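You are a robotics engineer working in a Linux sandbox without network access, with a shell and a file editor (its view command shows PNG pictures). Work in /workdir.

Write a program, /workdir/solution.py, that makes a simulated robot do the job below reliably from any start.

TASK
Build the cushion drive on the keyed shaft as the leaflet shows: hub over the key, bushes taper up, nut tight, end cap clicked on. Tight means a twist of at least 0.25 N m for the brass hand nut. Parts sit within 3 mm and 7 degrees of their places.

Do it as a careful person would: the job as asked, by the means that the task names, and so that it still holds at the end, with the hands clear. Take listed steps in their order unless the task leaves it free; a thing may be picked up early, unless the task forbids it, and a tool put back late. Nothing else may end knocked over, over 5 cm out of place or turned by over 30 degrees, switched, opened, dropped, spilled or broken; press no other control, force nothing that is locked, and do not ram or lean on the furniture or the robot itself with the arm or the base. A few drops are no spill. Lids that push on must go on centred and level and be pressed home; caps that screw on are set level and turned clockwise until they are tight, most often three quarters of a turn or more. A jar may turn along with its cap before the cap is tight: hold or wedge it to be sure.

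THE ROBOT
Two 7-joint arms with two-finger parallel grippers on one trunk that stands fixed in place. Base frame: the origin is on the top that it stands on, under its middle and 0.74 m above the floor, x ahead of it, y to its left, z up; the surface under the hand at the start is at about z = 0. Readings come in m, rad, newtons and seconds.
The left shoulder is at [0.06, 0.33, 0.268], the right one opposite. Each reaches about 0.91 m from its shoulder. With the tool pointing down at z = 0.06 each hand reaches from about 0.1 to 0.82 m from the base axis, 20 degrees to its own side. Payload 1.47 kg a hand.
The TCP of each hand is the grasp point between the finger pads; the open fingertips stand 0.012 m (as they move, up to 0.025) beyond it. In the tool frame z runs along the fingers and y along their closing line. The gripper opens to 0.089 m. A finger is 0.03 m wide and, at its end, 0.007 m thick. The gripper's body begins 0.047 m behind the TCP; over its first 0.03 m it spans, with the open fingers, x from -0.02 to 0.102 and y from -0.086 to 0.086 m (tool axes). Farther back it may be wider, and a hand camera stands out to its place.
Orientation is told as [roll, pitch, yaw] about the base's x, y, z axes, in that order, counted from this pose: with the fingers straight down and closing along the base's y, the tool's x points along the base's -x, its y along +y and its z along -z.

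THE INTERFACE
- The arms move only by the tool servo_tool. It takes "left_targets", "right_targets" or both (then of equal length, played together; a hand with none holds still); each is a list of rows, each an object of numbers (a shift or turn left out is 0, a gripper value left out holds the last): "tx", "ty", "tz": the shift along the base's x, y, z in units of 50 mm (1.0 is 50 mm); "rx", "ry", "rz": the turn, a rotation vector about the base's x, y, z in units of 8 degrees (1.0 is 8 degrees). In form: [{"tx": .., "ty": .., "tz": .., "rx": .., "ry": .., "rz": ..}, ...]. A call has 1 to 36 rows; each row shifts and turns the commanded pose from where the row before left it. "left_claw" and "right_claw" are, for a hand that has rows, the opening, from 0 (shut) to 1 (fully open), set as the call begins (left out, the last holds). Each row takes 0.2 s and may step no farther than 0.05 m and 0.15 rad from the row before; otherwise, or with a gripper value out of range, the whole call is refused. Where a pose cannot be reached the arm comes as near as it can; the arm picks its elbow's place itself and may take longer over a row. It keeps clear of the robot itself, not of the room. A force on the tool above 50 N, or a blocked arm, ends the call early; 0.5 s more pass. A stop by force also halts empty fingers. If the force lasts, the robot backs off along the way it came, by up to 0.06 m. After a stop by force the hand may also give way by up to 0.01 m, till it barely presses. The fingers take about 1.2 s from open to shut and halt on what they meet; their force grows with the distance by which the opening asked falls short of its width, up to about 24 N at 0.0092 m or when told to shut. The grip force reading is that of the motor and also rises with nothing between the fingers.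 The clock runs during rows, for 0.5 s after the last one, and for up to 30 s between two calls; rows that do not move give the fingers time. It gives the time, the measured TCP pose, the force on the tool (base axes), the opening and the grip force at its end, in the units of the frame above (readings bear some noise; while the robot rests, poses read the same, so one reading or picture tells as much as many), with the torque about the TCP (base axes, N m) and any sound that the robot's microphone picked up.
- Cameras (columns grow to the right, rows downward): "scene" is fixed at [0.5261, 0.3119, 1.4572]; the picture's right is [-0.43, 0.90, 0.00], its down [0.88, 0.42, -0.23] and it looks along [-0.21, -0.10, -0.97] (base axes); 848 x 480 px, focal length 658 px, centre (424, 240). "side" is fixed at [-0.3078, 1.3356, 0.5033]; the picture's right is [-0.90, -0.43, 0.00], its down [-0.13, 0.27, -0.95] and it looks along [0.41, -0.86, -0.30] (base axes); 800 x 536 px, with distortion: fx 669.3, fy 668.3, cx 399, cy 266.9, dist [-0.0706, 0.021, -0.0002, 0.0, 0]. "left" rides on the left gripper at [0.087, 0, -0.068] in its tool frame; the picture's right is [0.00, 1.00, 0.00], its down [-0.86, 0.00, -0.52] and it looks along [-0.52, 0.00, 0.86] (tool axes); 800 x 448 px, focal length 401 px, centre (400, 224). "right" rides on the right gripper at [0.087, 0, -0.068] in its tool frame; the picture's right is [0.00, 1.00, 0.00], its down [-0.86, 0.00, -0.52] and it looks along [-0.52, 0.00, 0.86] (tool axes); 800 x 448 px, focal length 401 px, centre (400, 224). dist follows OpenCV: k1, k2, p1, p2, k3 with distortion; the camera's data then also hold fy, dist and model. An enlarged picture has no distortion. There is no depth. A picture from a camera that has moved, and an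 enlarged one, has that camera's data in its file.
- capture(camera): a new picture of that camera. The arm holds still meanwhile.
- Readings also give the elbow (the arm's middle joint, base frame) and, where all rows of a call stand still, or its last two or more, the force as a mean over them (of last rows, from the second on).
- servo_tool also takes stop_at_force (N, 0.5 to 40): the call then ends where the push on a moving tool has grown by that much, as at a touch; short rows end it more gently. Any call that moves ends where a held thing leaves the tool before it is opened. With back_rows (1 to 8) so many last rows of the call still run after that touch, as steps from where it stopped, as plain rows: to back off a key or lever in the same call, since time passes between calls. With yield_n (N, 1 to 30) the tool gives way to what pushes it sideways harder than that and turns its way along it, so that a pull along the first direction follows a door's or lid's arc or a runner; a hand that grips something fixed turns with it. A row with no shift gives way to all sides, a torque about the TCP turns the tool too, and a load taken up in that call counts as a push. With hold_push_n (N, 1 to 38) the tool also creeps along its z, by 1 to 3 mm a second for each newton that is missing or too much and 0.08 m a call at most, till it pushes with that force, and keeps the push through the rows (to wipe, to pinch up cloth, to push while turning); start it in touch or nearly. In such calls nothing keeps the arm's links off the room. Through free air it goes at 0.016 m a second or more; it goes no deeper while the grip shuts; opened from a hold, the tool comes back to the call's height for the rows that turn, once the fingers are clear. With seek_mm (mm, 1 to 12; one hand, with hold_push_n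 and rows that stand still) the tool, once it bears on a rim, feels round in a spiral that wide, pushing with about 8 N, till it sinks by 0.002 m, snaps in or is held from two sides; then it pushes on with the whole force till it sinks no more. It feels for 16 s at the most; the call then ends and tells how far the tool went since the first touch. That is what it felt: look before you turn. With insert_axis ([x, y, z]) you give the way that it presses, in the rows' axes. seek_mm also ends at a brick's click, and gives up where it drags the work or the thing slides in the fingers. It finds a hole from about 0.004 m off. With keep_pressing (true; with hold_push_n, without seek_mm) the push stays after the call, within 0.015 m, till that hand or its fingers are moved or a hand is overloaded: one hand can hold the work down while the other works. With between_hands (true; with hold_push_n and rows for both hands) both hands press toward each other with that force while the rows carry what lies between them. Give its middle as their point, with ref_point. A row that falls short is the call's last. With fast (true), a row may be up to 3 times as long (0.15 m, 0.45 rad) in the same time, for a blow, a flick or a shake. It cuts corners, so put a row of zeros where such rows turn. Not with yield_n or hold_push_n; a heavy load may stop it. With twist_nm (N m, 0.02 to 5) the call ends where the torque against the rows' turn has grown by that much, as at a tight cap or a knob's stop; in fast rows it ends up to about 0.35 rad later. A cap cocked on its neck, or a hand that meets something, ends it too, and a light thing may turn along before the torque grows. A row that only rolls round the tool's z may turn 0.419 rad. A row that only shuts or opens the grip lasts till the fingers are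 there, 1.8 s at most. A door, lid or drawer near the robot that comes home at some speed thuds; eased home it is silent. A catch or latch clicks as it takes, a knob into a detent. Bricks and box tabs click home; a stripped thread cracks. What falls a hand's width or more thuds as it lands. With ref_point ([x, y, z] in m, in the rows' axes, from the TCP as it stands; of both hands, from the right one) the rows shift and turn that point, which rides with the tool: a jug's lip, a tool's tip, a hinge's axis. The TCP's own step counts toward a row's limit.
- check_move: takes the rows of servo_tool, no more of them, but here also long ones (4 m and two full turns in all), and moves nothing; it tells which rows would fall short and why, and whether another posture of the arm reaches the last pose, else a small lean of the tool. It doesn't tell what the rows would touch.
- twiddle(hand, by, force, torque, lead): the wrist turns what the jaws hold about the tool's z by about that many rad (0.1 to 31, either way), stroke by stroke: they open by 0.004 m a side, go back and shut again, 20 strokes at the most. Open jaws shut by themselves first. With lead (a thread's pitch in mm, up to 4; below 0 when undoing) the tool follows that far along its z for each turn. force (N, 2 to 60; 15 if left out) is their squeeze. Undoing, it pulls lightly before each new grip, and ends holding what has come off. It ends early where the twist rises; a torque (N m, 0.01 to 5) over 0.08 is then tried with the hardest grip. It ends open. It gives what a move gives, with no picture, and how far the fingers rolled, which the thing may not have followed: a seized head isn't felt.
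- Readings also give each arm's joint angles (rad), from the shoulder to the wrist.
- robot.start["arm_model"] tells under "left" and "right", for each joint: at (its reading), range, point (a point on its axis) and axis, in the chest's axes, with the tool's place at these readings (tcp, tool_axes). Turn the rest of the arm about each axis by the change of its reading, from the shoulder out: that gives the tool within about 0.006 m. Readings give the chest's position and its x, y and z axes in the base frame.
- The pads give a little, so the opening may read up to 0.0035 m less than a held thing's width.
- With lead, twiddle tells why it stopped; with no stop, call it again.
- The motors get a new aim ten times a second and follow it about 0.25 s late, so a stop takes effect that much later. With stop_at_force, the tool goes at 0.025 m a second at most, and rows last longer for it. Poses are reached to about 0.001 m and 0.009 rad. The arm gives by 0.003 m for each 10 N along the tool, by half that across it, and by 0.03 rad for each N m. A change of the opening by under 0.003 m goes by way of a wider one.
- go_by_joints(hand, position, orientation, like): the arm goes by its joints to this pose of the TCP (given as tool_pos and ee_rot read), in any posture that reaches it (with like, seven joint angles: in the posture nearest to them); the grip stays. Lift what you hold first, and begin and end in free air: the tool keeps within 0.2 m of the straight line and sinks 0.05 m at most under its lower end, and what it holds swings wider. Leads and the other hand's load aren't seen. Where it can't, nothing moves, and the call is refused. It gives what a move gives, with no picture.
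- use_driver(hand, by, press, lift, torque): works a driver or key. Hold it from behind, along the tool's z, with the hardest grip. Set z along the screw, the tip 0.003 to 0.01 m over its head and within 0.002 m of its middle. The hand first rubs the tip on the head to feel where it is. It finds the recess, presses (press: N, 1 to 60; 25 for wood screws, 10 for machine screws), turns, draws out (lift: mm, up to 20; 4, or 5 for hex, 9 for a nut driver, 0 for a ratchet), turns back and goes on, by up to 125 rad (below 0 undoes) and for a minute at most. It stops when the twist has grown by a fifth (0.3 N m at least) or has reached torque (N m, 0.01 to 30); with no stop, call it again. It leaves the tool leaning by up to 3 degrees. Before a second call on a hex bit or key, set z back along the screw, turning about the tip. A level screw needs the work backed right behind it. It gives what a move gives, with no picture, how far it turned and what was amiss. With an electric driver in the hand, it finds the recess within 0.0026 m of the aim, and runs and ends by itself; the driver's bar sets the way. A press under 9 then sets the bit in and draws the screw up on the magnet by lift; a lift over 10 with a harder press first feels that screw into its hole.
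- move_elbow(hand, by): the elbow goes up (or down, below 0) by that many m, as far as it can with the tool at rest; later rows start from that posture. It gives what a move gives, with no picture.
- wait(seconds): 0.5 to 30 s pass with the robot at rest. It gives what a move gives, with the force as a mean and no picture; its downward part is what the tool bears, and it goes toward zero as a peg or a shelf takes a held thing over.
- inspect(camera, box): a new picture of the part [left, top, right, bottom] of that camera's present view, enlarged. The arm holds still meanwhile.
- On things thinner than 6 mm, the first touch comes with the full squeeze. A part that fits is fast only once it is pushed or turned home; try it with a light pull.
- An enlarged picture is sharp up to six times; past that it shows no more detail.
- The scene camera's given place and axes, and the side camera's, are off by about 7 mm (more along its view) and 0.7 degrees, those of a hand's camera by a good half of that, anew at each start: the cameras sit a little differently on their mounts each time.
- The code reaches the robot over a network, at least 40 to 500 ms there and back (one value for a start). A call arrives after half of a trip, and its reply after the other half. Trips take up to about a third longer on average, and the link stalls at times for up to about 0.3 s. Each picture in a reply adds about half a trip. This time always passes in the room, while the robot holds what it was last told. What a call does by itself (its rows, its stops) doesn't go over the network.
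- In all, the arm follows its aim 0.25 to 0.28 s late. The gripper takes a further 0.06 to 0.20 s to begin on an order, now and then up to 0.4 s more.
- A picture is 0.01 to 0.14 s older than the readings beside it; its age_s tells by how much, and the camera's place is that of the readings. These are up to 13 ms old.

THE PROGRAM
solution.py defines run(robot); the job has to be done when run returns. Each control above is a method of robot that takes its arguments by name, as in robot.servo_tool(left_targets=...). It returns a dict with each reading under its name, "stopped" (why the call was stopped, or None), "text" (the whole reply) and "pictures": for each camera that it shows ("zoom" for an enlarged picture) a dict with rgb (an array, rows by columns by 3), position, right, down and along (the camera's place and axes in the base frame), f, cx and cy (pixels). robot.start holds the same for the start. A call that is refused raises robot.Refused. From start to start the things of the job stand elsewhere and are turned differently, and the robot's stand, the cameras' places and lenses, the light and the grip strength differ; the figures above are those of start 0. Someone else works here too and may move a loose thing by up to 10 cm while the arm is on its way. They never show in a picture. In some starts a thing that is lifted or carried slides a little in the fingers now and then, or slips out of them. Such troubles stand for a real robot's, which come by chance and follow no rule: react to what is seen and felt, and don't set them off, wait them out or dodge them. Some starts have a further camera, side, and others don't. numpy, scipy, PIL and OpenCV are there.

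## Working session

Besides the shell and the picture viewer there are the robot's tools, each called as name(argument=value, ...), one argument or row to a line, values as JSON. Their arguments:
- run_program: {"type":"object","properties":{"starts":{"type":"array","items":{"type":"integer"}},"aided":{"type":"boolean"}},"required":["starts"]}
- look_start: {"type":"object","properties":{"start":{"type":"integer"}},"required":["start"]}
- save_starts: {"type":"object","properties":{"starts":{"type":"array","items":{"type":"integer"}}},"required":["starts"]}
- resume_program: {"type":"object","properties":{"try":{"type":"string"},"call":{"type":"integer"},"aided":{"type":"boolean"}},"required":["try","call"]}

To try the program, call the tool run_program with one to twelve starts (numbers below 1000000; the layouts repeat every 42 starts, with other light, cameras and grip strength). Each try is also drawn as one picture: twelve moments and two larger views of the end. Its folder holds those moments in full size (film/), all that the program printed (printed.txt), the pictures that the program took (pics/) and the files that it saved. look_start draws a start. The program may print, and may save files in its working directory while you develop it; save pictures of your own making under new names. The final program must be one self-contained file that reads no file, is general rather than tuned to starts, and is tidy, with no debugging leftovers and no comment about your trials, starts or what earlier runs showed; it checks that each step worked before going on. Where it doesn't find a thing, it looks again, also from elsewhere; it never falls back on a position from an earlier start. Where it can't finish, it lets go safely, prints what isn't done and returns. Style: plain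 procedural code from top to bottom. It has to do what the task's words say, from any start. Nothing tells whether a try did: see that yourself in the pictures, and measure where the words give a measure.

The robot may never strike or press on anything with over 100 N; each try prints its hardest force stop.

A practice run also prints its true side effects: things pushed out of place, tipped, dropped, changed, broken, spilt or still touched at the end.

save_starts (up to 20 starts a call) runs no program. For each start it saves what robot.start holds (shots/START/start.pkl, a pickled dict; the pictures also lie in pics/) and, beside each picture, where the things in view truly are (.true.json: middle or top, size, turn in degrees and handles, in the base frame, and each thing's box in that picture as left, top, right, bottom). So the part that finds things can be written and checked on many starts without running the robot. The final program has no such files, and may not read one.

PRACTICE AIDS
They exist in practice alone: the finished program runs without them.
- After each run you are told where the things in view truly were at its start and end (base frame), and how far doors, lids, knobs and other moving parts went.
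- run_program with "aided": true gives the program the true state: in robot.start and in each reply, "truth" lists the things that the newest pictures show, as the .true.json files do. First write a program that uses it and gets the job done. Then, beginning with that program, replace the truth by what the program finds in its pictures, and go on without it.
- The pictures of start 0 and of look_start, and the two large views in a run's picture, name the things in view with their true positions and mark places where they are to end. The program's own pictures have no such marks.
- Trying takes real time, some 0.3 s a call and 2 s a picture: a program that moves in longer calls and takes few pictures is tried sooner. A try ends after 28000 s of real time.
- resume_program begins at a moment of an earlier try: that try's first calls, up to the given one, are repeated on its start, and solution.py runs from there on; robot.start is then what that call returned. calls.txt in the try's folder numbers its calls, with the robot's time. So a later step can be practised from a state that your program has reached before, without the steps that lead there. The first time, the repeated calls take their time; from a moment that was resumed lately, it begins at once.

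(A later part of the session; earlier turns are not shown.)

```bash
cd /workdir/dev; cat src/10_shapes.py src/20_vision.py
```

```text
"""Build the cushion drive: hub, pins, bushes, sleeve, pulley, washer, spacer, nut and cap."""
import re

import cv2
import numpy as np
from scipy import ndimage
from scipy.optimize import least_squares
from scipy.spatial.transform import Rotation

MM = 0.001
UP = np.array([0.0, 0.0, 1.0])

# ---------------------------------------------------------------- shapes

# Outlines of the turned parts: (radius, height) in mm, up the outside and down the bore.
OUTLINE = {
    "shaft": [(0, 16), (20, 16), (20, 26.3), (10, 26.3), (10, 95), (8.5, 96.5), (4.6, 96.5), (4.6, 125.5),
              (3.9, 126), (3.9, 128.4), (0, 128.4)],
    "hub": [(10.3, 0), (52.8, 0), (52.8, 7.8), (17, 8), (17, 45.9), (16.4, 46.5), (11.3, 46.5), (10.3, 45.4)],
    "pin": [(0, 0), (3.7, 0), (4.9, 1.2), (4.9, 7.4), (9, 7.4), (9, 11.2), (6, 11.4), (6, 34.3), (4.8, 35.5),
            (0, 35.5)],
    "bush": [(8.2, 0.2), (11, 0.2), (11, 17), (9, 21), (6.8, 21), (6.3, 20.5), (6.3, 2.1)],
    "sleeve": [(17.3, 0.3), (26, 0.3), (26, 4), (21, 4), (21, 37.2), (20.4, 37.8), (18.2, 37.8), (17.3, 37)],
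    "pulley": [(23.5, 0), (64.6, 0), (65.6, 1.2), (65.6, 3.5), (58.5, 9.7), (65.6, 16), (65.6, 18), (26.9, 18),
               (26.9, 32), (26, 33), (21.3, 32.8), (21.3, 2.2)],
    "washer": [(11.6, 0), (26, 0), (26, 7.4), (25.4, 8), (11.3, 8), (10.3, 7), (10.3, 1.3)],
    "spacer": [(12.5, 0), (14.6, 0), (15.9, 1.4), (15.9, 16.5), (15.4, 17), (11.2, 17), (10.3, 16), (10.3, 2.8)],
    "nut": [(5.9, 0), (13.6, 0), (14, 4.2), (19.8, 4.2), (19.8, 16.4), (5.7, 16.4), (5.1, 15.8), (5.1, 0.8)],
    "cap": [(5.5, 0), (9.5, 0), (9.5, 13.5), (5.6, 16.7), (0, 16.7), (0, 12), (5.5, 12)],
    "stand": [(0, 0), (64, 0), (64, 12), (47, 14), (47, 140), (58, 160), (58, 320), (0, 320)],
    "post": [(0, 0), (50, 0), (50, 45), (40, 45), (40, 95), (0, 95)],
    "pole": [(0, 0), (18, 0), (18, 500), (0, 500)],
}
HEIGHT = {kind: max(z for _, z in line) * MM for kind, line in OUTLINE.items()}
RADIUS = {kind: max(r for r, _ in line) * MM for kind, line in OUTLINE.items()}
EITHER_WAY = ("washer", "spacer")
# The six holes of hub and pulley: radius, chamfer and height of their face, in mm.
HOLES = {"hub": (5.2, 0.6, 8), "pulley": (11.7, 0.1, 18)}
HOLE_CIRCLE = 0.042
HOLE_ANGLES = np.radians(np.arange(30, 360, 60))
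# In the leaflet's order: the height of each part's foot when it is home, and where it first has to fit.
SEAT = {"hub": 0.0277, "pin": 0.0283, "bush": 0.0395, "sleeve": 0.0357, "pulley": 0.0397, "washer": 0.0742,
        "spacer": 0.0822, "nut": 0.108, "cap": 0.120}
ENTRY = {"hub": 0.0965, "pin": 0.0357, "bush": 0.0638, "sleeve": 0.0742, "pulley": 0.0735, "washer": 0.0965,
         "spacer": 0.0965, "nut": 0.1284, "cap": 0.1284}
# Fixtures are boxes (low corner, high corner) in their own frames; the wall's frame is at the shaft.
BOXES = {
    "shaft": np.array([[-65, -75, 0], [65, 75, 16]]) * MM,
    "rack": np.array([[-18, -148.5, 0], [18, 148.5, 14.5]]) * MM,
    "leaflet": np.array([[0, -210, 5], [150, 210, 302]]) * MM,
    "stand": np.array([[-100, -35, 0], [0, 35, 55]]) * MM,
    "post": np.array([[-135, -32, 82], [64, 32, 112]]) * MM,
    "wall": np.array([[460, -1500, 0], [800, 1500, 1500]]) * MM,
}
SCREWS = np.array([[x, y, 17] for x in (-53, 53) for y in (-63, 63)]) * MM
CELL, RIM = 0.25, 60
# The gripper's palm, body, control box, camera, camera stalk and wrist, in the tool frame.
BODY = np.array([[[-20, -48, -77], [20, 48, -47]], [[-36, -50, -170], [36, 50, -77]],
                 [[-58, -20, -116], [-30, 20, -80]], [[74, -14, -96], [108, 14, -60]],
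                 [[36, -8, -125], [80, 8, -88]], [[-48, -48, -300], [48, 48, -170]]]) * MM


def unit(vector):
    return vector / (np.linalg.norm(vector, axis=-1, keepdims=True) + 1e-12)


def turn(vector):
    return Rotation.from_rotvec(vector).as_matrix()


def turn_between(first, second):
    return Rotation.from_matrix(second @ np.swapaxes(first, -1, -2)).as_rotvec()


def wrap(angle, period=2 * np.pi):
    return (angle + period / 2) % period - period / 2


def level(angle):
    return np.stack([np.cos(angle), np.sin(angle), 0 * np.asarray(angle)], -1)


def heading(vector):
    return np.arctan2(vector[..., 1], vector[..., 0])


def make_thing(kind, place, axes=np.eye(3)):
    """A thing's frame lies in the middle of its foot, with z along its axis."""
    return {"kind": kind, "p": np.array(place, float), "R": axes}


def middle(thing):
    return thing["p"] + thing["R"][:, 2] * HEIGHT[thing["kind"]] / 2


def flipped(thing):
    """A part end for end."""
    return {**thing, "p": 2 * middle(thing) - thing["p"], "R": thing["R"] * [1, -1, -1]}


def tilt_of(thing):
    return np.arccos(np.clip(thing["R"][2, 2], -1, 1))


def corners(low, high):
    return np.stack(np.meshgrid(*np.column_stack([low, high])), -1).reshape(-1, 3)


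def distance_table(kind):
    """Signed distance to a part's outline over (height, radius)."""
    line = np.array(OUTLINE[kind], float)
    line[line[:, 0] == 0, 0] = -2
    size = ((line.max(0) + [RIM, 2 * RIM]) / CELL).astype(int)
    solid = np.zeros(size[::-1], np.uint8)
    cv2.fillPoly(solid, [np.round((line + [0, RIM]) / CELL).astype(np.int32)], 1)
    return (ndimage.distance_transform_edt(1 - solid) - ndimage.distance_transform_edt(solid) + solid) * CELL * MM


DISTANCE = {kind: distance_table(kind) for kind in OUTLINE}


def box_distance(points, low, high):
    out = np.maximum(low - points, points - high)
    return np.linalg.norm(np.maximum(out, 0), axis=-1) + np.minimum(out.max(-1), 0)


def distance_to(thing, points):
    """Signed distance from points to a thing."""
    kind = thing["kind"]
    local = (points - thing["p"]) @ thing["R"]
    if kind not in OUTLINE:
        return box_distance(local, *BOXES[kind])
    table = DISTANCE[kind]
    radius = np.hypot(local[..., 0], local[..., 1])
    row = np.clip((local[..., 2] / MM + RIM) / CELL + 0.5, 0, table.shape[0] - 1).astype(int)
    column = np.minimum(radius / MM / CELL + 0.5, table.shape[1] - 1).astype(int)
    distance = table[row, column]
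    if kind in HOLES:
        angle = wrap(heading(local) - HOLE_ANGLES[0], np.pi / 3)
        off = np.hypot(radius * np.cos(angle) - HOLE_CIRCLE, radius * np.sin(angle))
        distance = np.maximum(distance, (HOLES[kind][0] + HOLES[kind][1] / 2) * MM - off)
    if kind in BOXES:
        distance = np.minimum(distance, box_distance(local, *BOXES[kind]))
    return distance


def ring(radius, height, centre=(0, 0, 0)):
    """Points and tangents of a level circle, sizes in mm."""
    angle = np.linspace(0, 2 * np.pi, int(np.clip(radius * 4, 20, 72)), endpoint=False)
    return np.hstack([(level(angle) * radius + UP * height) * MM + centre, level(angle + np.pi / 2)])


def stroke(start, end, count):
    """Points and tangents of a straight edge."""
    start, end = np.array(start, float), np.array(end, float)
    points = start + (np.arange(count)[:, None] + 0.5) / count * (end - start)
    return np.hstack([points, np.tile(unit(end - start), (count, 1))])


def frame_edges(ends, count):
    return [stroke(ends[i - 1], ends[i], count) for i in range(len(ends))]


def fixed_edges(kind):
    """The creases of a thing, as points and tangents in its own frame."""
    edges = [ring(r, z) for r, z in OUTLINE.get(kind, []) if r > 0]
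    if kind in HOLES:
        radius, chamfer, face = HOLES[kind]
        for centre in level(HOLE_ANGLES) * HOLE_CIRCLE:
            edges += [ring(radius + chamfer, face, centre), ring(radius, face - chamfer, centre)]
    if kind in BOXES:
        (x0, y0, z0), (x1, y1, z1) = BOXES[kind]
        if kind == "leaflet":
            edges += frame_edges([(x0, y0, z0), (x0, y1, z0), (x0, y1, z1), (x0, y0, z1)], 60)
        else:
            edges += frame_edges([(x0, y0, z1), (x1, y0, z1), (x1, y1, z1), (x0, y1, z1)], 30)
    if kind == "shaft":
        edges += [ring(r, 0, screw) for screw in SCREWS for r in (2.3, 4.3)]
    return np.vstack(edges)


EDGES = {kind: fixed_edges(kind) for kind in {**OUTLINE, **BOXES}}


def outline_edges(thing, eye):
    """Creases and silhouette lines of a thing as seen from a point, in the base frame."""
    seen_from = (eye - thing["p"]) @ thing["R"]
    away, bearing = np.hypot(*seen_from[:2]), heading(seen_from)
    edges = [EDGES[thing["kind"]]]
    line = np.array(OUTLINE.get(thing["kind"], [(0, 0)])) * MM
    for (r0, z0), (r1, z1) in zip(line[:-1], line[1:]):
        if z1 - z0 > 3 * MM:
            cosine = (r0 + (r1 - r0) / (z1 - z0) * (seen_from[2] - z0)) / (away + 1e-9)
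            if abs(cosine) < 0.9:
                for side in level(bearing + np.array([-1, 1]) * np.arccos(cosine)):
                    count = int(min((z1 - z0) / (1.2 * MM), 24))
                    edges.append(stroke(side * r0 + UP * z0, side * r1 + UP * z1, count))
    edges = np.vstack(edges)
    return edges[:, :3] @ thing["R"].T + thing["p"], edges[:, 3:] @ thing["R"].T


def tip_reach(width):
    """How far the fingertips stand beyond the TCP at this opening."""
    return -0.030 + np.sqrt(0.055 ** 2 - (width / 2 - 0.009) ** 2)


def finger_boxes(width):
    """Pads, finger backs and links as boxes in the tool frame."""
    half, tip = width / 2, tip_reach(width)
    boxes = np.array([[[-0.015, half, tip - 0.045], [0.015, half + 0.007, tip]],
                      [[-0.012, half + 0.005, tip - 0.06], [0.012, half + 0.014, tip - 0.012]],
                      [[-0.015, half + 0.004, tip - 0.075], [0.015, half + 0.024, tip - 0.042]],
                      [[-0.008, half + 0.01, tip - 0.095], [0.008, half / 1.25 + 0.051, tip - 0.06]]])
    return np.vstack([boxes, np.sort(boxes * [1, -1, 1], axis=1)])


# ---------------------------------------------------------------- seeing

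# What is known so far: newest readings, commanded poses, camera mounts, things on the bench.
STATE = {"mount": {camera: np.zeros(6) for camera in ("left", "right", "scene")}}
RAY_STEPS = np.r_[0.7, 1.4, 2.2, 3.2, 4.5, np.arange(6, 30, 2), np.arange(30, 150, 4)] * MM


def make_view(picture, hand, tool, width):
    """A picture with its camera, the tool's pose and the colour gradients."""
    lab = cv2.cvtColor(picture["rgb"].astype(np.float32) / 255, cv2.COLOR_RGB2Lab)
    lab = cv2.GaussianBlur(lab, (0, 0), 0.6) * np.float32([1, 1.6, 1.6])
    gx, gy = cv2.Scharr(lab, -1, 1, 0, scale=1 / 32), cv2.Scharr(lab, -1, 0, 1, scale=1 / 32)
    axes = Rotation.from_matrix(np.column_stack([picture[key] for key in ("right", "down", "along")]))
    return {"rgb": picture["rgb"], "hand": hand, "tool": tool, "width": width, "f": picture["f"],
            "centre": np.array([picture["cx"], picture["cy"]]) - 0.5,
            "given": (np.array(picture["position"]), axes.as_matrix()),
            "tensor": np.dstack([(gx * gx).sum(2), (gx * gy).sum(2), (gy * gy).sum(2)])}


def camera_of(view, mount=None):
    """The camera's true place and axes: as given, put right by the measured mount."""
    mount = STATE["mount"][view["hand"]] if mount is None else mount
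    eye, axes = view["given"]
    return eye + axes @ mount[:3], axes @ turn(mount[3:])


def project(view, points, mount=None):
    eye, axes = camera_of(view, mount)
    local = (points - eye) @ axes
    return local[..., :2] / np.maximum(local[..., 2:], 1e-3) * view["f"] + view["centre"]


def in_picture(view, pixels, border=3):
    return np.all((pixels > border) & (pixels < np.array(view["rgb"].shape[1::-1]) - 1 - border), axis=-1)


def sample(image, pixels):
    """The image at pixels of any shape."""
    flat = pixels.reshape(-1, 2).astype(np.float32)
    padded = np.vstack([flat, np.zeros((-len(flat) % 1024, 2), np.float32)]).reshape(-1, 1024, 2)
    values = cv2.remap(image, padded, None, cv2.INTER_LINEAR)
    return values.reshape(-1, *image.shape[2:])[:len(flat)].reshape(*pixels.shape[:-1], *image.shape[2:])


def behind_fingers(view, points):
    place, axes = view["tool"]
    eye = (camera_of(view)[0] - place) @ axes
    rays = ((points - place) @ axes - eye)[..., None, None, :] + 1e-9
    cuts = (finger_boxes(view["width"] + MM) - eye) / rays
    enter, leave = cuts.min(-2).max(-1), cuts.max(-2).min(-1)
    return np.any((enter < leave) & (enter < 1) & (leave > 0), axis=-1)


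def visible(view, points, blockers):
    """Which points the camera sees past the fingers and these things."""
    seen = in_picture(view, project(view, points)) & ~behind_fingers(view, points)
    rays = points[:, None] + unit(camera_of(view)[0] - points)[:, None] * RAY_STEPS[:, None]
    for thing in blockers:
        seen[seen] = distance_to(thing, rays[seen]).min(1) > -0.2 * MM
    return seen


def visible_edges(view, thing, blockers=()):
    """Points of a thing's visible edges, their pixels and their normals in the picture."""
    points, tangents = outline_edges(thing, camera_of(view)[0])
    seen = visible(view, points, [thing, *blockers])
    points, pixels = points[seen], project(view, points[seen])
    along = unit(project(view, points + tangents[seen] * 1e-4) - pixels)
    return points, pixels, along[:, ::-1] * [1, -1]


def edge_strength(view, pixels, normals):
    """From 0 to 1: how clearly the picture shows an edge with this normal."""
    xx, xy, yy = np.moveaxis(sample(view["tensor"], pixels), -1, 0)
    nx, ny = normals[..., 0], normals[..., 1]
    across = np.maximum(nx * nx * xx + 2 * nx * ny * xy + ny * ny * yy, 0)
    strength = np.maximum(np.sqrt(across) - np.sqrt(np.maximum(xx + yy - across, 0)), 0)
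    return strength / (strength + 4)


def match(views, thing, blockers=()):
    """The mean strength of a thing's edges in each view; nan where too little of it is seen."""
    scores = []
    for view in views:
        _, pixels, normals = visible_edges(view, thing, blockers)
        scores.append(edge_strength(view, pixels, normals).mean() if len(pixels) >= 25 else np.nan)
    return np.array(scores)


def sweep(views, thing, shifts, blockers=()):
    """The thing moved by that one of the shifts which lays its edges best on the pictures."""
    total = np.zeros(len(shifts))
    for view in views:
        points, pixels, normals = visible_edges(view, thing, blockers)
        if len(points) >= 25:
            few = slice(None, None, 1 + len(points) // 160)
            total += edge_strength(view, project(view, points[few] + shifts[:, None]), normals[few]).mean(1)
    return {**thing, "p": thing["p"] + shifts[total.argmax()]}


def grid(reach, step, axes=np.eye(3)[:2]):
    """Shifts over a square or cube along the given axes, the smallest first."""
    ticks = np.arange(-round(reach / step), round(reach / step) + 1) * step
    shifts = np.stack(np.meshgrid(*[ticks] * len(axes)), -1).reshape(-1, len(axes)) @ np.array(axes)
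    return shifts[np.argsort(np.linalg.norm(shifts, axis=1), kind="stable")]


def refine(views, thing, play, blockers=(), axes=np.eye(3), widths=(2.5, 1.5, 1.0, 1.0)):
    """Fit a thing's pose to the nearest edges. play: how far it may shift and turn along the axes."""
    offsets = np.arange(-6, 6.01, 0.25)
    play, moved = np.maximum(play, 1e-6), np.zeros(6)
    pivot = middle(thing) if thing["kind"] in OUTLINE else thing["p"]
    for width in widths:
        slopes, errors, weights = [], [], []
        for view in views:
            points, pixels, normals = visible_edges(view, thing, blockers)
            if len(points) < 10:
                continue
            profile = edge_strength(view, pixels[:, None] + offsets[:, None] * normals[:, None], normals[:, None])
            smooth = ndimage.gaussian_filter1d(profile, 2, axis=1, mode="nearest")
            peaks = (smooth > np.roll(smooth, 1, 1)) & (smooth >= np.roll(smooth, -1, 1)) & (abs(offsets) < 6)
            worth = peaks * profile ** 2 * np.exp(-0.5 * (offsets / width) ** 2)
            motions = [np.tile(a, (len(points), 1)) for a in axes.T] + [np.cross(a, points - pivot) for a in axes.T]
            slopes.append(np.stack([((project(view, points + m * 1e-5) - pixels) * normals).sum(1) / 1e-5
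                                    for m in motions], 1))
            errors.append(offsets[worth.argmax(1)])
            weights.append(worth.max(1))
        if not slopes:
            break
        slopes, errors, weights = np.vstack(slopes), np.hstack(errors), np.hstack(weights)
        step = np.zeros(6)
        for _ in range(3):
            weighted = slopes.T * weights / (1 + ((errors - slopes @ step) / (0.7 * width)) ** 2)
            step = np.linalg.solve(weighted @ slopes + np.diag(play ** -2.0), weighted @ errors - moved / play ** 2)
        moved += step
        rotation, shift = turn(axes @ step[3:]), axes @ step[:3]
        thing = {**thing, "p": pivot + shift + rotation @ (thing["p"] - pivot), "R": rotation @ thing["R"]}
        pivot = pivot + shift
    return thing
```

```bash
cd /workdir/dev; cat src/30_find.py
```

```text
# ---------------------------------------------------------------- finding

SHOULDER = {"left": np.array([0.06, 0.33, 0.0]), "right": np.array([0.06, -0.33, 0.0])}
MAP_CORNER, MAP_CELL, MAP_SIZE = np.array([-0.2, -0.8]), 0.002, (500, 850)
COLOUR = {"hub": "grey", "pin": "grey", "washer": "grey", "bush": "red", "sleeve": "bronze", "pulley": "blue",
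          "spacer": "black", "nut": "yellow", "cap": "yellow"}
# The tone of the bench top in white light: logarithms of red and blue over green, and of the brightness.
WOOD = np.float32([0.22, -0.29, 4.7])
ON_BENCH = np.array([0.003, 0.003, 0, 0, 0, 0.1])
FREE = np.array([0.003, 0.003, 0.003, 0.1, 0.1, 0.1])


def ramp(value, start, end):
    return np.clip((value - start) / (end - start), 0, 1).astype(np.float32)


def colours(view):
    """Maps from 0 to 255 of each colour, judged against the bench top's own."""
    if "colours" not in view:
        log = np.log(cv2.GaussianBlur(view["rgb"], (0, 0), 0.6).astype(np.float32) + 6)
        tone = np.dstack([log[..., 0] - log[..., 1], log[..., 2] - log[..., 1], log.mean(2)])
        few = tone[::4, ::4].reshape(-1, 3)
        warm = np.vstack([few[np.all((few > [0.05, -0.65, 3.9]) & (few < [0.6, -0.08, 5.5]), axis=1)], WOOD])
        warmth = warm[:, 0] - warm[:, 1]
        red, blue, light = np.moveaxis(tone - np.median(warm[warmth > np.percentile(warmth, 85) - 0.15], 0), 2, 0)
        cool = (blue - red) / 0.5
        maps = {
            "bench": ramp(np.hypot(red, blue), 0.22, 0.12) * ramp(light, -1.0, -0.6),
            "grey": ramp(cool, 0.2, 0.5) * ramp(cool, 1.6, 1.3) * ramp(light, -1.0, -0.6) * ramp(blue, 0, 0.1),
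            "slate": ramp(cool, 1.2, 1.5) * ramp(cool, 3.2, 2.8) * ramp(light, -1.4, -1.0),
            "blue": ramp(cool, 2.4, 3.0),
            "red": ramp(red, 0.25, 0.5) * ramp(blue + red / 2, -0.1, 0.1),
            "bronze": ramp(blue, -0.1, -0.3) * ramp(red, 0.0, 0.12),
            "yellow": ramp(blue + red, -0.2, -0.35) * ramp(red, 0.2, 0.08),
            "black": ramp(light, -0.55, -0.9) * ramp(abs(red), 0.45, 0.3) * ramp(cool, 1.7, 1.4)}
        view["colours"] = {name: (255 * share).astype(np.uint8) for name, share in maps.items()}
    return view["colours"]


def open_pixels(view, things):
    """1 where the picture shows neither the fingers nor one of these things."""
    place, axes = view["tool"]
    hulls = [corners(low - 2 * MM, high + 2 * MM) @ axes.T + place for low, high in finger_boxes(view["width"])]
    for thing in things:
        kind = thing["kind"]
        rings = [ring(r + 1, z)[::2, :3] for r, z in OUTLINE.get(kind, [])]
        pieces = [np.vstack(pair) for pair in zip(rings, rings[1:])]
        if kind in BOXES and kind != "shaft":
            pieces.append(corners(BOXES[kind][0] - 1.5 * MM, BOXES[kind][1] + 1.5 * MM))
        hulls += [piece @ thing["R"].T + thing["p"] for piece in pieces]
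    mask = np.ones(view["rgb"].shape[:2], np.uint8)
    eye, lens = camera_of(view)
    for hull in hulls:
        ahead = hull[(hull - eye) @ lens[:, 2] > 0.01]
        if len(ahead) > 2:
            cv2.fillConvexPoly(mask, cv2.convexHull(project(view, ahead).astype(np.int32)), 0)
    return mask


def colour_map(views, masks, colour, height):
    """How much of a colour the views agree on over the bench, on a level at this height."""
    total, count = np.zeros(MAP_SIZE, np.float32), np.full(MAP_SIZE, 12, np.float32)
    for view, mask in zip(views, masks):
        eye, axes = camera_of(view)
        lens = np.array([[view["f"], 0, view["centre"][0]], [0, view["f"], view["centre"][1]], [0, 0, 1]])
        warp = lens @ axes.T @ np.column_stack([[0, MAP_CELL, 0], [MAP_CELL, 0, 0], np.r_[MAP_CORNER, height] - eye])
        rows, columns = np.indices(MAP_SIZE, np.float32, sparse=True)
        depth = np.float32(warp[2, 0]) * columns + np.float32(warp[2, 1]) * rows + np.float32(warp[2, 2])
        near = (depth > 0.05) * np.minimum(view["f"] / 1340 / np.maximum(depth, 0.05), 1) ** 2
        for target, image in ((total, colours(view)[colour] * mask), (count, 255 * mask)):
            target += near * cv2.warpPerspective(image, warp, MAP_SIZE[::-1],
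                                                 flags=cv2.INTER_LINEAR | cv2.WARP_INVERSE_MAP)
    return total / count


def best_spots(level_map, inside, outside, count, least):
    """The places where the map is set inside one shape and clear in another: (score, place)."""
    kernel = inside / inside.sum() - outside / outside.sum()
    score = cv2.filter2D(level_map, -1, kernel.astype(np.float32))
    rows, columns = np.nonzero((score == ndimage.maximum_filter(score, 11)) & (score > least))
    spots = [(score[r, c], np.r_[MAP_CORNER + MAP_CELL * np.array([r, c]), 0]) for r, c in zip(rows, columns)]
    return sorted(spots, key=lambda spot: -spot[0])[:count]


def kernel_points(reach):
    ticks = np.arange(-round(reach / MAP_CELL), round(reach / MAP_CELL) + 1) * MAP_CELL
    return np.stack(np.meshgrid(ticks, ticks, [0], indexing="ij"), -1)[:, :, 0]


def views_of(views, point, count=4):
    """The nearest views that show a point."""
    showing = [view for view in views if in_picture(view, project(view, point), 12)
               and not behind_fingers(view, point)]
    return sorted(showing, key=lambda view: np.linalg.norm(camera_of(view)[0] - point) / view["f"])[:count]


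def find_fixture(views, kind, yaws, lean=0.0):
    """Find the shaft's plate, the rack or the leaflet by its footprint, then by its edges."""
    low, high = BOXES[kind]
    if kind == "leaflet":
        high = high * [0.4, 1, 0]
    masks = [open_pixels(view, []) for view in views]
    level_map = colour_map(views, masks, "slate" if kind == "shaft" else "grey", high[2])
    spots = []
    for yaw in yaws:
        local = kernel_points(np.hypot(*high[:2]) + 0.02) @ turn(UP * yaw)
        distance = box_distance(local, low - UP, high + UP)
        border = (distance > 0.004) & (distance < 0.018) & ((local[..., 0] < high[0]) | (kind != "leaflet"))
        spots += [(score, place, yaw) for score, place in best_spots(level_map, distance < 0, border, 30, 0.3)]
    found = []
    for score, place, yaw in sorted(spots, key=lambda spot: -spot[0]):
        if len(found) < 4 and all(np.linalg.norm(place - thing["p"]) > 0.04 for thing in found):
            thing = make_thing(kind, place, turn(UP * yaw) @ turn([0, lean, 0]))
            for shifts in (grid(0.012, 0.0015), grid(0.07, 0.001, thing["R"].T[1:2])) * 2:
                thing = sweep(views, thing, shifts)
            thing = refine(views, thing, np.array([0.005, 0.005, 0, 0, 0, 0.05]), widths=(5, 4, 3, 2, 1.5))
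            found.append({**thing, "merit": score * np.nansum(match(views, thing))})
    return max(found, key=lambda thing: thing["merit"], default=None)


def measure_mount(hand, views, shaft):
    """Measure how a hand's camera sits on its mount from the plate's screws; gives the shaft's pose too."""
    sightings = []
    for view in views:
        seen = refine([view], sweep([view], shaft, grid(0.012, 0.0007)), FREE, widths=(4, 3, 2, 1.5, 1))
        for number, screw in enumerate(SCREWS @ seen["R"].T + seen["p"]):
            if visible(view, ring(5, 0.5, screw)[:, :3], [seen]).all():
                shifts = grid(0.0012, 0.0001)
                inner, outer = (sample(view["rgb"][..., 1].astype(np.float32),
                                       project(view, ring(radius, 0, screw)[:, :3] + shifts[:, None])).mean(1)
                                for radius in (1.75, 3.25))
                if (outer - inner).max() > 15:
                    sightings.append((view, number, project(view, screw + shifts[(outer - inner).argmax()])))

    def placed(x):
        return make_thing("shaft", shaft["p"] + [x[6], x[7], 0], turn(UP * x[8]) @ shaft["R"])

    def errors(x):
        screws = SCREWS @ placed(x)["R"].T + placed(x)["p"]
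        return np.hstack([project(view, screws[number], x[:6]) - pixel for view, number, pixel in sightings]
                         + [x[:3] / 0.02, x[3:6] / 0.04])

    if len(sightings) < 9:
        return None
    fit = least_squares(errors, np.r_[STATE["mount"][hand], 0, 0, 0], loss="cauchy", f_scale=0.5, x_scale=0.001)
    if np.median(abs(fit.fun)) > 0.5:
        return None
    STATE["mount"][hand] = fit.x[:6]
    return placed(fit.x)


def darkness(views, thing, points):
    """How dark points given in a thing's frame look, as a mean over those in sight; points are (set, n, 3)."""
    total, count = np.zeros(len(points)), np.full(len(points), 1e-6)
    points = points @ thing["R"].T + thing["p"]
    for view in views:
        seen = visible(view, points.reshape(-1, 3), [thing]).reshape(points.shape[:2])
        light = np.log(sample(view["rgb"], project(view, points)).mean(-1) + 20)
        if seen.any():
            total += ((np.median(light[seen]) - light) * seen).sum(1)
            count += seen.sum(1)
    return total / count


def face_the_key(views, thing):
    """Turn the frame of the shaft or the hub so that x points to its key or keyway."""
    if thing["kind"] == "shaft":
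        angles = np.radians(np.arange(0, 360, 90))
        patch = np.array([(13, y, z) for y in (-1, 0, 1) for z in (35, 45, 55, 62)] + [(11.7, 0, 66)])
    else:
        angles = np.radians(np.arange(0, 360, 60))
        patch = np.array([(x, y, 46.6) for x in (12, 12.6, 13.2) for y in (-2, -1, 0, 1, 2)])
    points = np.array([patch * MM @ turn(UP * angle).T for angle in angles])
    return {**thing, "R": thing["R"] @ turn(UP * angles[darkness(views, thing, points).argmax()])}


def ends_agree(view, cap):
    """From 0 to 1: whether those ends of the cap that face the camera look dark where it is open, else plain."""
    agreement = 1.0
    for height, outward, hollow in ((0, -1, 1), (HEIGHT["cap"], 1, 0)):
        if outward * unit(camera_of(view)[0] - cap["p"]) @ cap["R"][:, 2] > 0.5:
            centre, rim = (np.median(sample(view["rgb"], project(view, points @ cap["R"].T + cap["p"])).mean(1))
                           for points in (ring(radius, height / MM)[:, :3] for radius in (2.5, 7.5)))
            agreement -= abs(ramp(np.log((rim + 6) / (centre + 6)), 0.15, 0.45) - hollow)
    return agreement


def merit(views, thing, blockers=()):
    """From 0 to 1: how well the pictures bear a part out, by its edges and by its colour."""
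    line = np.array(OUTLINE[thing["kind"]], float)
    skin = np.vstack([ring(*spot)[::2, :3] for spot in (line[:-1] + line[1:]) / 2]) @ thing["R"].T + thing["p"]
    scores = []
    for view, edges in zip(views, match(views, thing, blockers)):
        seen = visible(view, skin, [thing, *blockers])
        if seen.any() and edges > 0:
            tint = sample(colours(view)[COLOUR[thing["kind"]]], project(view, skin[seen])).mean() / 255
            ends = 0.6 + 0.4 * ends_agree(view, thing) if thing["kind"] == "cap" else 1
            scores.append(edges * min(tint / 0.35, 1) * ends)
    return np.mean(sorted(scores)[len(scores) // 3:]) if scores else 0.0


def resting(kind, spot, tilt, yaw, floor=0.0):
    """A part that rests with its middle over a spot, its axis tilted toward a heading."""
    axes = turn(UP * yaw) @ turn([0, tilt, 0])
    line = np.array(OUTLINE[kind]) * MM
    lowest = (line[:, 1] * np.cos(tilt) - line[:, 0] * np.sin(tilt)).min() if tilt else 0.0
    foot = np.asarray(spot) - axes[:, 2] * HEIGHT[kind] / 2
    return make_thing(kind, [foot[0], foot[1], floor - lowest], axes)


def things_near(things, point, reach=0.12):
    return [thing for thing in things if thing["kind"] in BOXES or np.linalg.norm(middle(thing) - point) < reach]


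def floor_at(spot, things):
    """The height of what a part over this spot rests on."""
    floors = [0.0]
    for thing in things:
        kind = thing["kind"]
        if kind in ("shaft", "rack") and distance_to(thing, spot * [1, 1, 0] + UP * 0.005) < 0:
            floors.append(BOXES[kind][1, 2])
        if kind in HOLES and tilt_of(thing) < 0.1 and np.linalg.norm((spot - thing["p"])[:2]) < RADIUS[kind]:
            floors.append(thing["p"][2] + HOLES[kind][2] * MM)
    return max(floors)


def polish(views, pose, play, blockers):
    pose = refine(views, pose, play, blockers)
    return {**pose, "merit": merit(views, pose, blockers)}


def fit_standing(views, kind, spot, things):
    """The best pose of a part that stands near a spot, either way up."""
    blockers, floor = things_near(things, spot), floor_at(spot, things)
    poses = [resting(kind, spot, 0, 0, floor)]
    if kind not in EITHER_WAY:
        poses.append(resting(kind, spot, np.pi, 0, floor))
    if floor and kind == "pin":
        poses.append(resting(kind, spot, 0, 0, floor - 0.0074))
    fits = []
    for pose in poses:
        pose = sweep(views, pose, grid(0.007, 0.001), blockers)
        if kind in HOLES:
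            turned = [{**pose, "R": turn(UP * yaw) @ pose["R"]} for yaw in np.radians(np.arange(0, 60, 4))]
            pose = max(turned, key=lambda each: np.nansum(match(views[:2], each)))
        fits.append(polish(views, pose, ON_BENCH, blockers))
    return max(fits, key=lambda pose: pose["merit"] + 0.03 * pose["R"][2, 2])


def fit_fallen(views, kind, spot, things):
    """The best pose of a part that lies or leans near a spot."""
    blockers = things_near(things, spot)
    fits = []
    for tilt in np.radians([97, 55, 125] if kind == "pin" else [90, 45]):
        lying = abs(np.cos(tilt)) < 0.2
        if lying or (len(views) > 1 and min(distance_to(thing, spot + UP * 0.005) for thing in blockers) < 0.015):
            poses = [sweep(views, resting(kind, spot, tilt, yaw, lying * floor_at(spot, things)), grid(0.009, 0.0015))
                     for yaw in np.radians(np.arange(0, 360, 15))]
            for pose in sorted(poses, key=lambda pose: -np.nansum(match(views, pose)))[:3]:
                if not lying:
                    pose = sweep(views, pose, grid(0.005, 0.00125, np.eye(3)), blockers)
                    pose = refine(views, pose, FREE * 2, blockers, widths=(4, 3, 2))
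                fits.append(polish(views, pose, ON_BENCH if lying else FREE, blockers))
    return max(fits, key=lambda pose: pose["merit"])


def likely_spots(views, kind, things):
    """Spots on the bench that have a part's colour and size, the likeliest first."""
    radius, height = RADIUS[kind], HEIGHT[kind]
    masks = [open_pixels(view, things) for view in views]
    bench = cv2.blur(colour_map(views, masks, "bench", 0) + colour_map(views, masks, "slate", 0.016),
                     (int(radius / MM) + 31,) * 2)
    away = np.linalg.norm(kernel_points(radius + 0.022), axis=-1)
    searches = [(0.008 if kind == "hub" else min(height / 2, radius), radius, max(radius, height / 2) + 0.007)]
    if kind == "pin":
        searches += [(height / 2, 0.007, 0.022), (height, 0.006, 0.013)]
    spots = [spot for level_height, inside, outside in searches
             for spot in best_spots(colour_map(views, masks, COLOUR[kind], level_height) * (bench > 0.25),
                                    away < inside, abs(away - outside) < 0.003, 40, 0.12)]
    spots = [spot for _, spot in sorted(spots, key=lambda spot: -spot[0])]
    for rack in [thing for thing in things if thing["kind"] == "rack" and kind == "pin"]:
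        for along in np.arange(-0.12, 0.13, 0.04):
            spot = rack["p"] + rack["R"][:, 1] * along
            pin = sweep(views_of(views, spot), make_thing(kind, spot + UP * 0.0074),
                        np.arange(-0.02, 0.02, 0.001)[:, None] * rack["R"][:, 1], [rack])
            if merit(views_of(views, spot), pin, [rack]) > 0.35:
                spots.insert(0, pin["p"] * [1, 1, 0])
    return [spot for spot in spots if views_of(views, spot)
            and min(np.linalg.norm(spot - foot) for foot in SHOULDER.values()) < 0.69]


def without_known_edges(view, things):
    """A view with the edges of these things rubbed out."""
    mask = np.ones(view["rgb"].shape[:2], np.uint8)
    for thing in things:
        _, pixels, normals = visible_edges(view, thing, things)
        along = normals[:, ::-1] * [1, -1] * (3.5 if thing["kind"] in ("hub", "pulley", *BOXES) else 1.5)
        cv2.polylines(mask, np.stack([pixels - along, pixels + along], 1).round().astype(np.int32), False, 0, 2)
    return {**view, "tensor": view["tensor"] * mask[..., None]}


def fit_perched(views, kind, carrier, things):
    """The best poses of a part that stands or lies on top of another thing."""
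    blockers, views = things_near(things, carrier["p"]), views_of(views, carrier["p"], 3)
    spots = grid(0.15, 0.002) + carrier["p"] * [1, 1, 0]
    floor = BOXES[carrier["kind"]][1, 2] if carrier["kind"] in BOXES else floor_at(carrier["p"], [carrier])
    spots = spots[distance_to(carrier, spots + UP * (floor - 0.002)) < 0.006]
    for thing in blockers:
        spots = spots[distance_to(thing, spots + UP * (floor + 0.008)) > 0.005]
    if not views or not len(spots):
        return []
    turns = [(0, 0), (180, 0)] + [(97 if kind == "pin" else 90, yaw) for yaw in range(0, 360, 15)]
    spot = spots.mean(0)
    poses = [sweep(views, resting(kind, spot, *angles, floor), spots - spot) for angles in np.radians(turns)]
    poses = sorted(poses, key=lambda pose: -np.nansum(match(views, pose)))[:6]
    return [polish(views, refine(views, pose, FREE, blockers, widths=(3, 2)), FREE, blockers) for pose in poses]


def fit_on_bench(views, kind, count, things):
    """Poses for up to count parts of a kind at the likeliest spots of the bench."""
    spots, found = likely_spots(views, kind, things), []
    for fit, tries in ((fit_standing, 3 * count + 4), (fit_fallen, count + 5)):
        tried = []
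        for spot in spots:
            sure = [part for part in found if part["merit"] > 0.5]
            if len(sure) >= count or len(tried) >= tries:
                break
            if (all(np.linalg.norm((spot - other)[:2]) > 0.008 for other in tried)
                    and all(np.linalg.norm((middle(part) - spot)[:2]) > RADIUS[kind] + 0.008 for part in sure)):
                tried.append(spot)
                found.append(fit(views_of(views, spot), kind, spot, things))
    return found


def best_parts(found, things):
    """Those of the fitted poses that are borne out and lie in nothing else, the most certain first."""
    parts = []
    for part in sorted(found, key=lambda part: -part["merit"]):
        inside = np.array([0.4, 0.6, 0.8])[:, None] * HEIGHT[part["kind"]] * part["R"][:, 2] + part["p"]
        if part["merit"] > 0.2 and all(distance_to(thing, inside).min() > 0.0025 for thing in things + parts):
            parts.append(part)
    return parts


def fit_on_seat(views, seat, things):
    """The best pose of a part on the axis of its seat: home, or caught higher up."""
    blockers = things_near(things, seat["p"])
    heights = np.arange(-0.002, ENTRY[seat["kind"]] + 0.002 - seat["p"][2], 0.0005)[:, None] * UP
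    poses = [polish(views, seat, np.array([0.0005, 0.0005, 0, 0, 0, 0.05]), blockers)]
    for axis in [0 * UP, *level(np.radians(np.arange(0, 360, 45)))][:1 if len(views) < 2 else 9]:
        pose = sweep(views, {**seat, "R": turn(axis * 0.2) @ seat["R"]}, heights)
        if axis.any() or pose["p"][2] > seat["p"][2] + 0.0025:
            pose = polish(views, pose, FREE if len(views) > 1 else 0 * FREE, blockers)
            if pose["p"][2] > seat["p"][2] + 0.0025 and pose["merit"] > poses[0]["merit"] + 0.02:
                poses.append({**pose, "seated": False})
    return max(poses, key=lambda pose: pose["merit"])
```

```bash
cd /workdir/dev; cat src/40_arm.py
```

```text
# ---------------------------------------------------------------- moving

DOWN, AT_ZERO = np.diag([1.0, -1.0, -1.0]), np.diag([-1.0, 1.0, -1.0])
CAMERA = np.array([0.087, 0.0, -0.068])
OPEN, SAFE_HEIGHT = 0.089, 0.21
# How far the arm gives for each newton, along the tool's axes.
GIVE = np.array([0.00015, 0.00015, 0.0003])
# The steps in which a way by the joints is checked.
JOINT_STEP = np.array([0.05] * 6 + [0.13])
OTHER = {"left": "right", "right": "left"}
OUTWARD = {"left": 1, "right": -1}


def call(name, **arguments):
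    """Use one of the robot's controls and keep its readings; a held part goes along with its hand."""
    reply = getattr(STATE["robot"], name)(**arguments)
    if "left_tool_pos" in reply:
        before = {hand: tool_pose(hand) for hand in SHOULDER}
        STATE["reading"] = reply
        for hand, part in STATE["held"].items():
            part.update(carried(part, before[hand], tool_pose(hand)))
    for sound in re.findall("snap|pop", str(reply.get("heard"))):
        STATE["snapped"] = sound == "snap" and STATE["step"] == "cap"
    return reply


def carried(part, before, after):
    """Where a held part is after the tool has gone from one pose to another."""
    rotation = after[1] @ before[1].T
    return {**part, "p": after[0] + rotation @ (part["p"] - before[0]), "R": rotation @ part["R"]}


def reading(hand, name):
    return np.array(STATE["reading"][f"{hand}_{name}"])


def tool_pose(hand):
    return reading(hand, "tool_pos"), Rotation.from_euler("xyz", reading(hand, "ee_rot")).as_matrix() @ AT_ZERO


def tool_axes(yaw, pitch=0.0):
    """Fingers down, the camera's side toward a heading, pitched about the closing line."""
    return turn(UP * yaw) @ turn([0, pitch, 0]) @ DOWN


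def raised(pose, by=0.0, least=0.0):
    place = pose[0] + UP * by
    return place + UP * max(least - place[2], 0), pose[1]


def backed(pose, by):
    return pose[0] - pose[1][:, 2] * by, pose[1]


def look(camera):
    """A picture from a camera, once the arms have come to rest."""
    call("wait", seconds=0.5)
    picture, hand = call("capture", camera=camera)["pictures"][camera], "right" if camera == "right" else "left"
    return make_view(picture, camera, tool_pose(hand), reading(hand, "width"))


def forward(hand, joints):
    """Tool places and axes, joint points and joint axes for rows of joint angles."""
    model, chest = STATE["robot"].start["arm_model"][hand], np.array(STATE["reading"]["chest position"])
    rotation, shift, points, axes = np.tile(np.eye(3), (len(joints), 1, 1)), chest, [], []
    for angle, point, axis in zip((joints - model["at"]).T, np.array(model["point"]), unit(np.array(model["axis"]))):
        points.append(rotation @ point + shift)
        axes.append(rotation @ axis)
        rotation = rotation @ turn(angle[:, None] * axis)
        shift = points[-1] - rotation @ point
    return (rotation @ model["tcp"] + shift, rotation @ np.array(model["tool_axes"]).T,
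            np.stack(points, 1), np.stack(axes, 1))


def inverse(hand, places, axes, near=None):
    """Elbow-up joint angles for rows of tool poses, and how far each stays inside the joints' ranges."""
    low, high = np.array(STATE["robot"].start["arm_model"][hand]["range"]).T
    joints = np.tile([0, -0.2, 0, 1.4, 0, 1.6, 0] if near is None else near, (len(places), 1))
    if near is None:
        senses = np.sign(forward(hand, joints[:1])[3][0, :, 2])
        bearing = heading(places - 0.27 * axes[:, :, 2] - SHOULDER[hand])
        joints[:, 0] = senses[0] * bearing
        joints[:, 6] = senses[6] * wrap(heading(np.cross(UP, axes[:, :, 1])) - bearing)
    ease = np.array([1, 1, 0.3, 1, 1, 1, 1])
    for _ in range(25):
        now, now_axes, points, spins = forward(hand, joints)
        error = np.hstack([places - now, 0.3 * turn_between(now_axes, axes)])
        if abs(error).max() < 1e-4:
            break
        slopes = np.concatenate([np.cross(spins, now[:, None] - points), 0.3 * spins], 2) * ease[:, None]
        damped = slopes.transpose(0, 2, 1) @ slopes + 1e-3 * np.eye(6)
        step = (slopes @ np.linalg.solve(damped, error[..., None]))[..., 0] * ease
        step /= np.maximum(abs(step).max(1, keepdims=True) / 0.4, 1)
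        joints = np.clip(joints + step, low - 0.2, high + 0.2)
    room = np.minimum(joints - low, high - joints).min(1)
    return joints, np.where(abs(error).max(1) < 0.001, room, -1.0)


def joints_for(hand, pose, near=None):
    joints, room = inverse(hand, pose[0][None], pose[1][None], near)
    return joints[0] if room[0] > (0 if near is None else -1) else None


def box_points(low, high, spacing):
    """Points on the faces of a box."""
    ticks = [np.linspace(a, b, 1 + int(np.ceil((b - a) / spacing))) for a, b in zip(low, high)]
    points = np.stack(np.meshgrid(*ticks), -1).reshape(-1, 3)
    return points[box_distance(points, low, high) > -1e-9]


def finger_points(width):
    return np.vstack([box_points(*box, spacing * MM) for box, spacing in zip(finger_boxes(width), (5, 7, 10, 12) * 2)])


BODY_POINTS = np.vstack([box_points(*box, spacing * MM) for box, spacing in zip(BODY, (10, 25, 14, 14, 16, 34))])


def hand_points(*widths):
    """Points on the hand in the tool frame, with the fingers at each of these openings."""
    return np.vstack([BODY_POINTS] + [finger_points(width) for width in widths])


def bounds(thing):
    """The low and the high corner of a box round a thing, in the base frame."""
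    kind = thing["kind"]
    ends = [corners(*BOXES[kind])] if kind in BOXES else []
    if kind in OUTLINE:
        ends.append(corners([-RADIUS[kind], -RADIUS[kind], 0], [RADIUS[kind], RADIUS[kind], HEIGHT[kind]]))
    ends = np.vstack(ends) @ thing["R"].T + thing["p"]
    return ends.min(0), ends.max(0)


def clearance(points, places, axes, things):
    """For rows of tool poses: the least distance of points on the tool from the things and the bench top."""
    points = points @ axes.transpose(0, 2, 1) + places[:, None]
    gap = points[..., 2].min(1) + 0.002
    points = points.reshape(-1, 3)
    for thing in things:
        low, high = bounds(thing)
        near = np.nonzero(np.all((points > low - 0.03) & (points < high + 0.03), axis=1))[0]
        np.minimum.at(gap, near * len(gap) // len(points), distance_to(thing, points[near]))
    return gap


def settle(hand, goal, exact=True):
    """Note where the arm is now aimed; tells whether it got to the goal without a stop."""
    place, axes = tool_pose(hand)
    arrived = (np.linalg.norm(place - goal[0]) < 0.008 and np.linalg.norm(turn_between(axes, goal[1])) < 0.035
               and not STATE["reading"]["stopped"])
    force = reading(hand, "force")
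    give = axes @ (GIVE * (force @ axes)) * (np.linalg.norm(force) > 4)
    STATE["aim"][hand] = goal if arrived and exact else (place - give, axes)
    return arrived


def rows_through(hand, poses, speed):
    """Rows of the servo that lead straight from pose to pose."""
    (place, axes), rows = STATE["aim"][hand], []
    for goal, goal_axes in poses:
        shift, spin = goal - place, turn_between(axes, goal_axes)
        count = int(np.ceil(max(np.linalg.norm(shift) / (0.2 * speed), np.linalg.norm(spin) / 0.14, 1)))
        row = np.r_[shift / 0.05, np.degrees(spin) / 8] / count
        rows += [dict(zip(("tx", "ty", "tz", "rx", "ry", "rz"), row.tolist()))] * count
        place, axes = goal, goal_axes
    return rows


def within_reach(hand, pose):
    """Whether the arm would get from here to a pose, give or take a little."""
    text = call("check_move", **{hand + "_targets": rows_through(hand, [pose], 0.2)})["text"]
    return all(float(metres) < 0.0025 for metres in re.findall(r"short by ([\d.]+) m", text))


def move(hand, poses, speed=0.2, width=None, **options):
    """Move the tool straight from pose to pose; tells whether it got to the last."""
    rows = rows_through(hand, poses, speed)
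    if width is not None:
        options[hand + "_claw"] = float(min(width / OPEN, 1))
    for first in range(0, len(rows), 36):
        if call("servo_tool", **{hand + "_targets": rows[first:first + 36]}, **options)["stopped"]:
            break
    return settle(hand, poses[-1], "hold_push_n" not in options)


def ease_to(hand, goal, tolerance, point=0 * UP):
    """Go gently to a pose, aiming off till a point of the tool is in place; tells whether nothing was in the way."""
    aim = goal
    for _ in range(4):
        if not move(hand, [aim], stop_at_force=7):
            return False
        place, axes = tool_pose(hand)
        miss = goal[0] - place + (goal[1] - axes) @ point
        if np.linalg.norm(miss * [1, 1, 0.5]) < tolerance:
            break
        aim = (aim[0] + miss, aim[1])
    return True


def set_fingers(hand, width):
    move(hand, [STATE["aim"][hand]], width=width)
    return reading(hand, "width")


def swing(hand, *stations):
    """The tool's places and axes on the straight way through sets of joint angles."""
    legs = [np.linspace(first, last, 2 + int((abs(last - first) / JOINT_STEP).max()))[1:]
            for first, last in zip(stations, stations[1:])]
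    return forward(hand, np.vstack([stations[0], *legs]))[:2]


def ways_to(hand, goal, height, detours):
    """Ways by the joints from over here to over a goal: the straight one and, if asked, some by a point aside."""
    first = joints_for(hand, raised(tool_pose(hand), least=height), reading(hand, "joint angles"))
    last = joints_for(hand, raised(goal, least=height))
    if first is None or last is None:
        return []
    points = []
    if detours:
        place, axes = forward(hand, (first + last)[None] / 2)[:2]
        shifts = np.repeat(grid(0.18, 0.06), 3, 0)
        turns = turn(np.resize([0, 1.1, -1.1], (len(shifts), 1)) * UP)
        points, room = inverse(hand, place + shifts, turns @ axes, (first + last) / 2)
        points = points[(room > 0.1) & (points[:, 3] < 2.8)]
    return [swing(hand, first, last)] + [swing(hand, first, point, last) for point in points]


def way_length(way):
    """How long a way is. Turning and height count too, and what leads over the drive counts many times."""
    places, axes = way
    steps = np.linalg.norm(np.diff(places[:, :2], axis=0), axis=1)
    for shaft in known("shaft"):
        away = np.linalg.norm(((places[1:] + places[:-1]) / 2 - shaft["p"])[:, :2], axis=1)
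        steps *= 1 + 8 * ramp(away, 0.08, 0.04)
    turning = np.linalg.norm(turn_between(axes[:-1], axes[1:]), axis=1).sum()
    return steps.sum() + 0.08 * turning + 0.3 * places[:, 2].min()


def keeps_clear(way, points, things, margin):
    """Whether a way keeps a margin from the things or, near its ends, most of the room that there is."""
    places, axes = way
    gaps = clearance(points, places[[0, -1]], axes[[0, -1]], things)
    near_ends = gaps - 0.3 * abs(gaps) + 0.1 * np.linalg.norm(places[:, None] - places[[0, -1]], axis=2)
    least = np.minimum(near_ends.min(1), margin)
    return all(np.all(clearance(points[::step], places, axes, things) >= least) for step in (9, 1))


def find_way(hand, goal, heights, points, things, margin, detours):
    """The poses of the shortest clear way from over here to over a goal; None where there is none."""
    ways = (way for height in heights for way in ways_to(hand, goal, height, detours))
    for way in sorted(ways, key=way_length) if detours else ways:
        if keeps_clear(way, points, things, margin):
            return list(zip(*way))
    return None


def lowered(way, points, things, margin):
    """A way let down toward the bench wherever nothing stands under it."""
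    places, axes = map(np.array, zip(*way))
    heights, free = places[:, 2].copy(), np.r_[False, np.ones(len(way) - 2, bool), False]
    for drop in np.arange(0.01, 0.2, 0.01):
        sunk = places - UP * drop
        free &= (clearance(points, sunk, axes, things) > margin) & (clearance(points, sunk, axes, []) > 0.04)
        heights[free] = sunk[free, 2]
    heights = ndimage.maximum_filter1d(heights, 3)
    heights = (heights - 0.03 * abs(np.subtract.outer(*[np.arange(len(way))] * 2))).max(1)
    return list(zip(places * [1, 1, 0] + UP * np.minimum(heights, places[:, 2])[:, None], axes))


def go_by_joints(hand, way):
    """Swing to the end of a way by the joints; where the robot refuses that, the servo follows the way."""
    place, axes = way[-1]
    angles = Rotation.from_matrix(axes @ AT_ZERO).as_euler("xyz")
    joints = inverse(hand, place[None], axes[None])[0][0]
    try:
        call("go_by_joints", hand=hand, position=place.tolist(), orientation=angles.tolist(), like=joints.tolist())
    except STATE["robot"].Refused:
        return move(hand, way)
    return settle(hand, way[-1], exact=False)


def travel(hand, pose, width=OPEN):
    """Bring an empty hand to a pose, over all that stands on the bench; the other hand makes way."""
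    points, things = hand_points(width), STATE["things"]
    if (clearance(points, pose[0][None], pose[1][None], things)[0] < 0
            or any(np.linalg.norm(pose[0] - place) < 0.05 for place in STATE["barred"][hand])):
        return False
    search = hand, pose, np.arange(SAFE_HEIGHT, 0.4, 0.02), points, things, 0.03
    straight = find_way(*search, detours=False)
    way = straight or find_way(*search, detours=True)
    if not way:
        return False
    if STATE["parked"][OTHER[hand]] is False:
        park(OTHER[hand])
    STATE["parked"][hand] = False
    if way[0][0][2] > reading(hand, "tool_pos")[2] + 0.005:
        move(hand, way[:1])
    if not (go_by_joints if straight else move)(hand, way):
        if STATE["reading"]["stopped"]:
            STATE["barred"][hand].append(pose[0])
        return False
    if way[-1][0][2] > pose[0][2] + 0.001 or abs(reading(hand, "width") - width) > 0.004:
        return move(hand, [pose], width=width)
    return True


def park(hand):
    """Swing an arm out to its own side, as far as there is room."""
    STATE["parked"][OTHER[hand]], other = True, STATE["parked"][OTHER[hand]]
    bearings = OUTWARD[hand] * np.radians([90, 60, 30, 0, -30])
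    arrived = any(travel(hand, (SHOULDER[hand] + level(bearing) * distance + UP * 0.42, tool_axes(bearing)))
                  for bearing, distance in zip(bearings, (0.44, 0.3, 0.25, 0.24, 0.24)))
    STATE["parked"].update({hand: arrived, OTHER[hand]: other})
    return arrived
```

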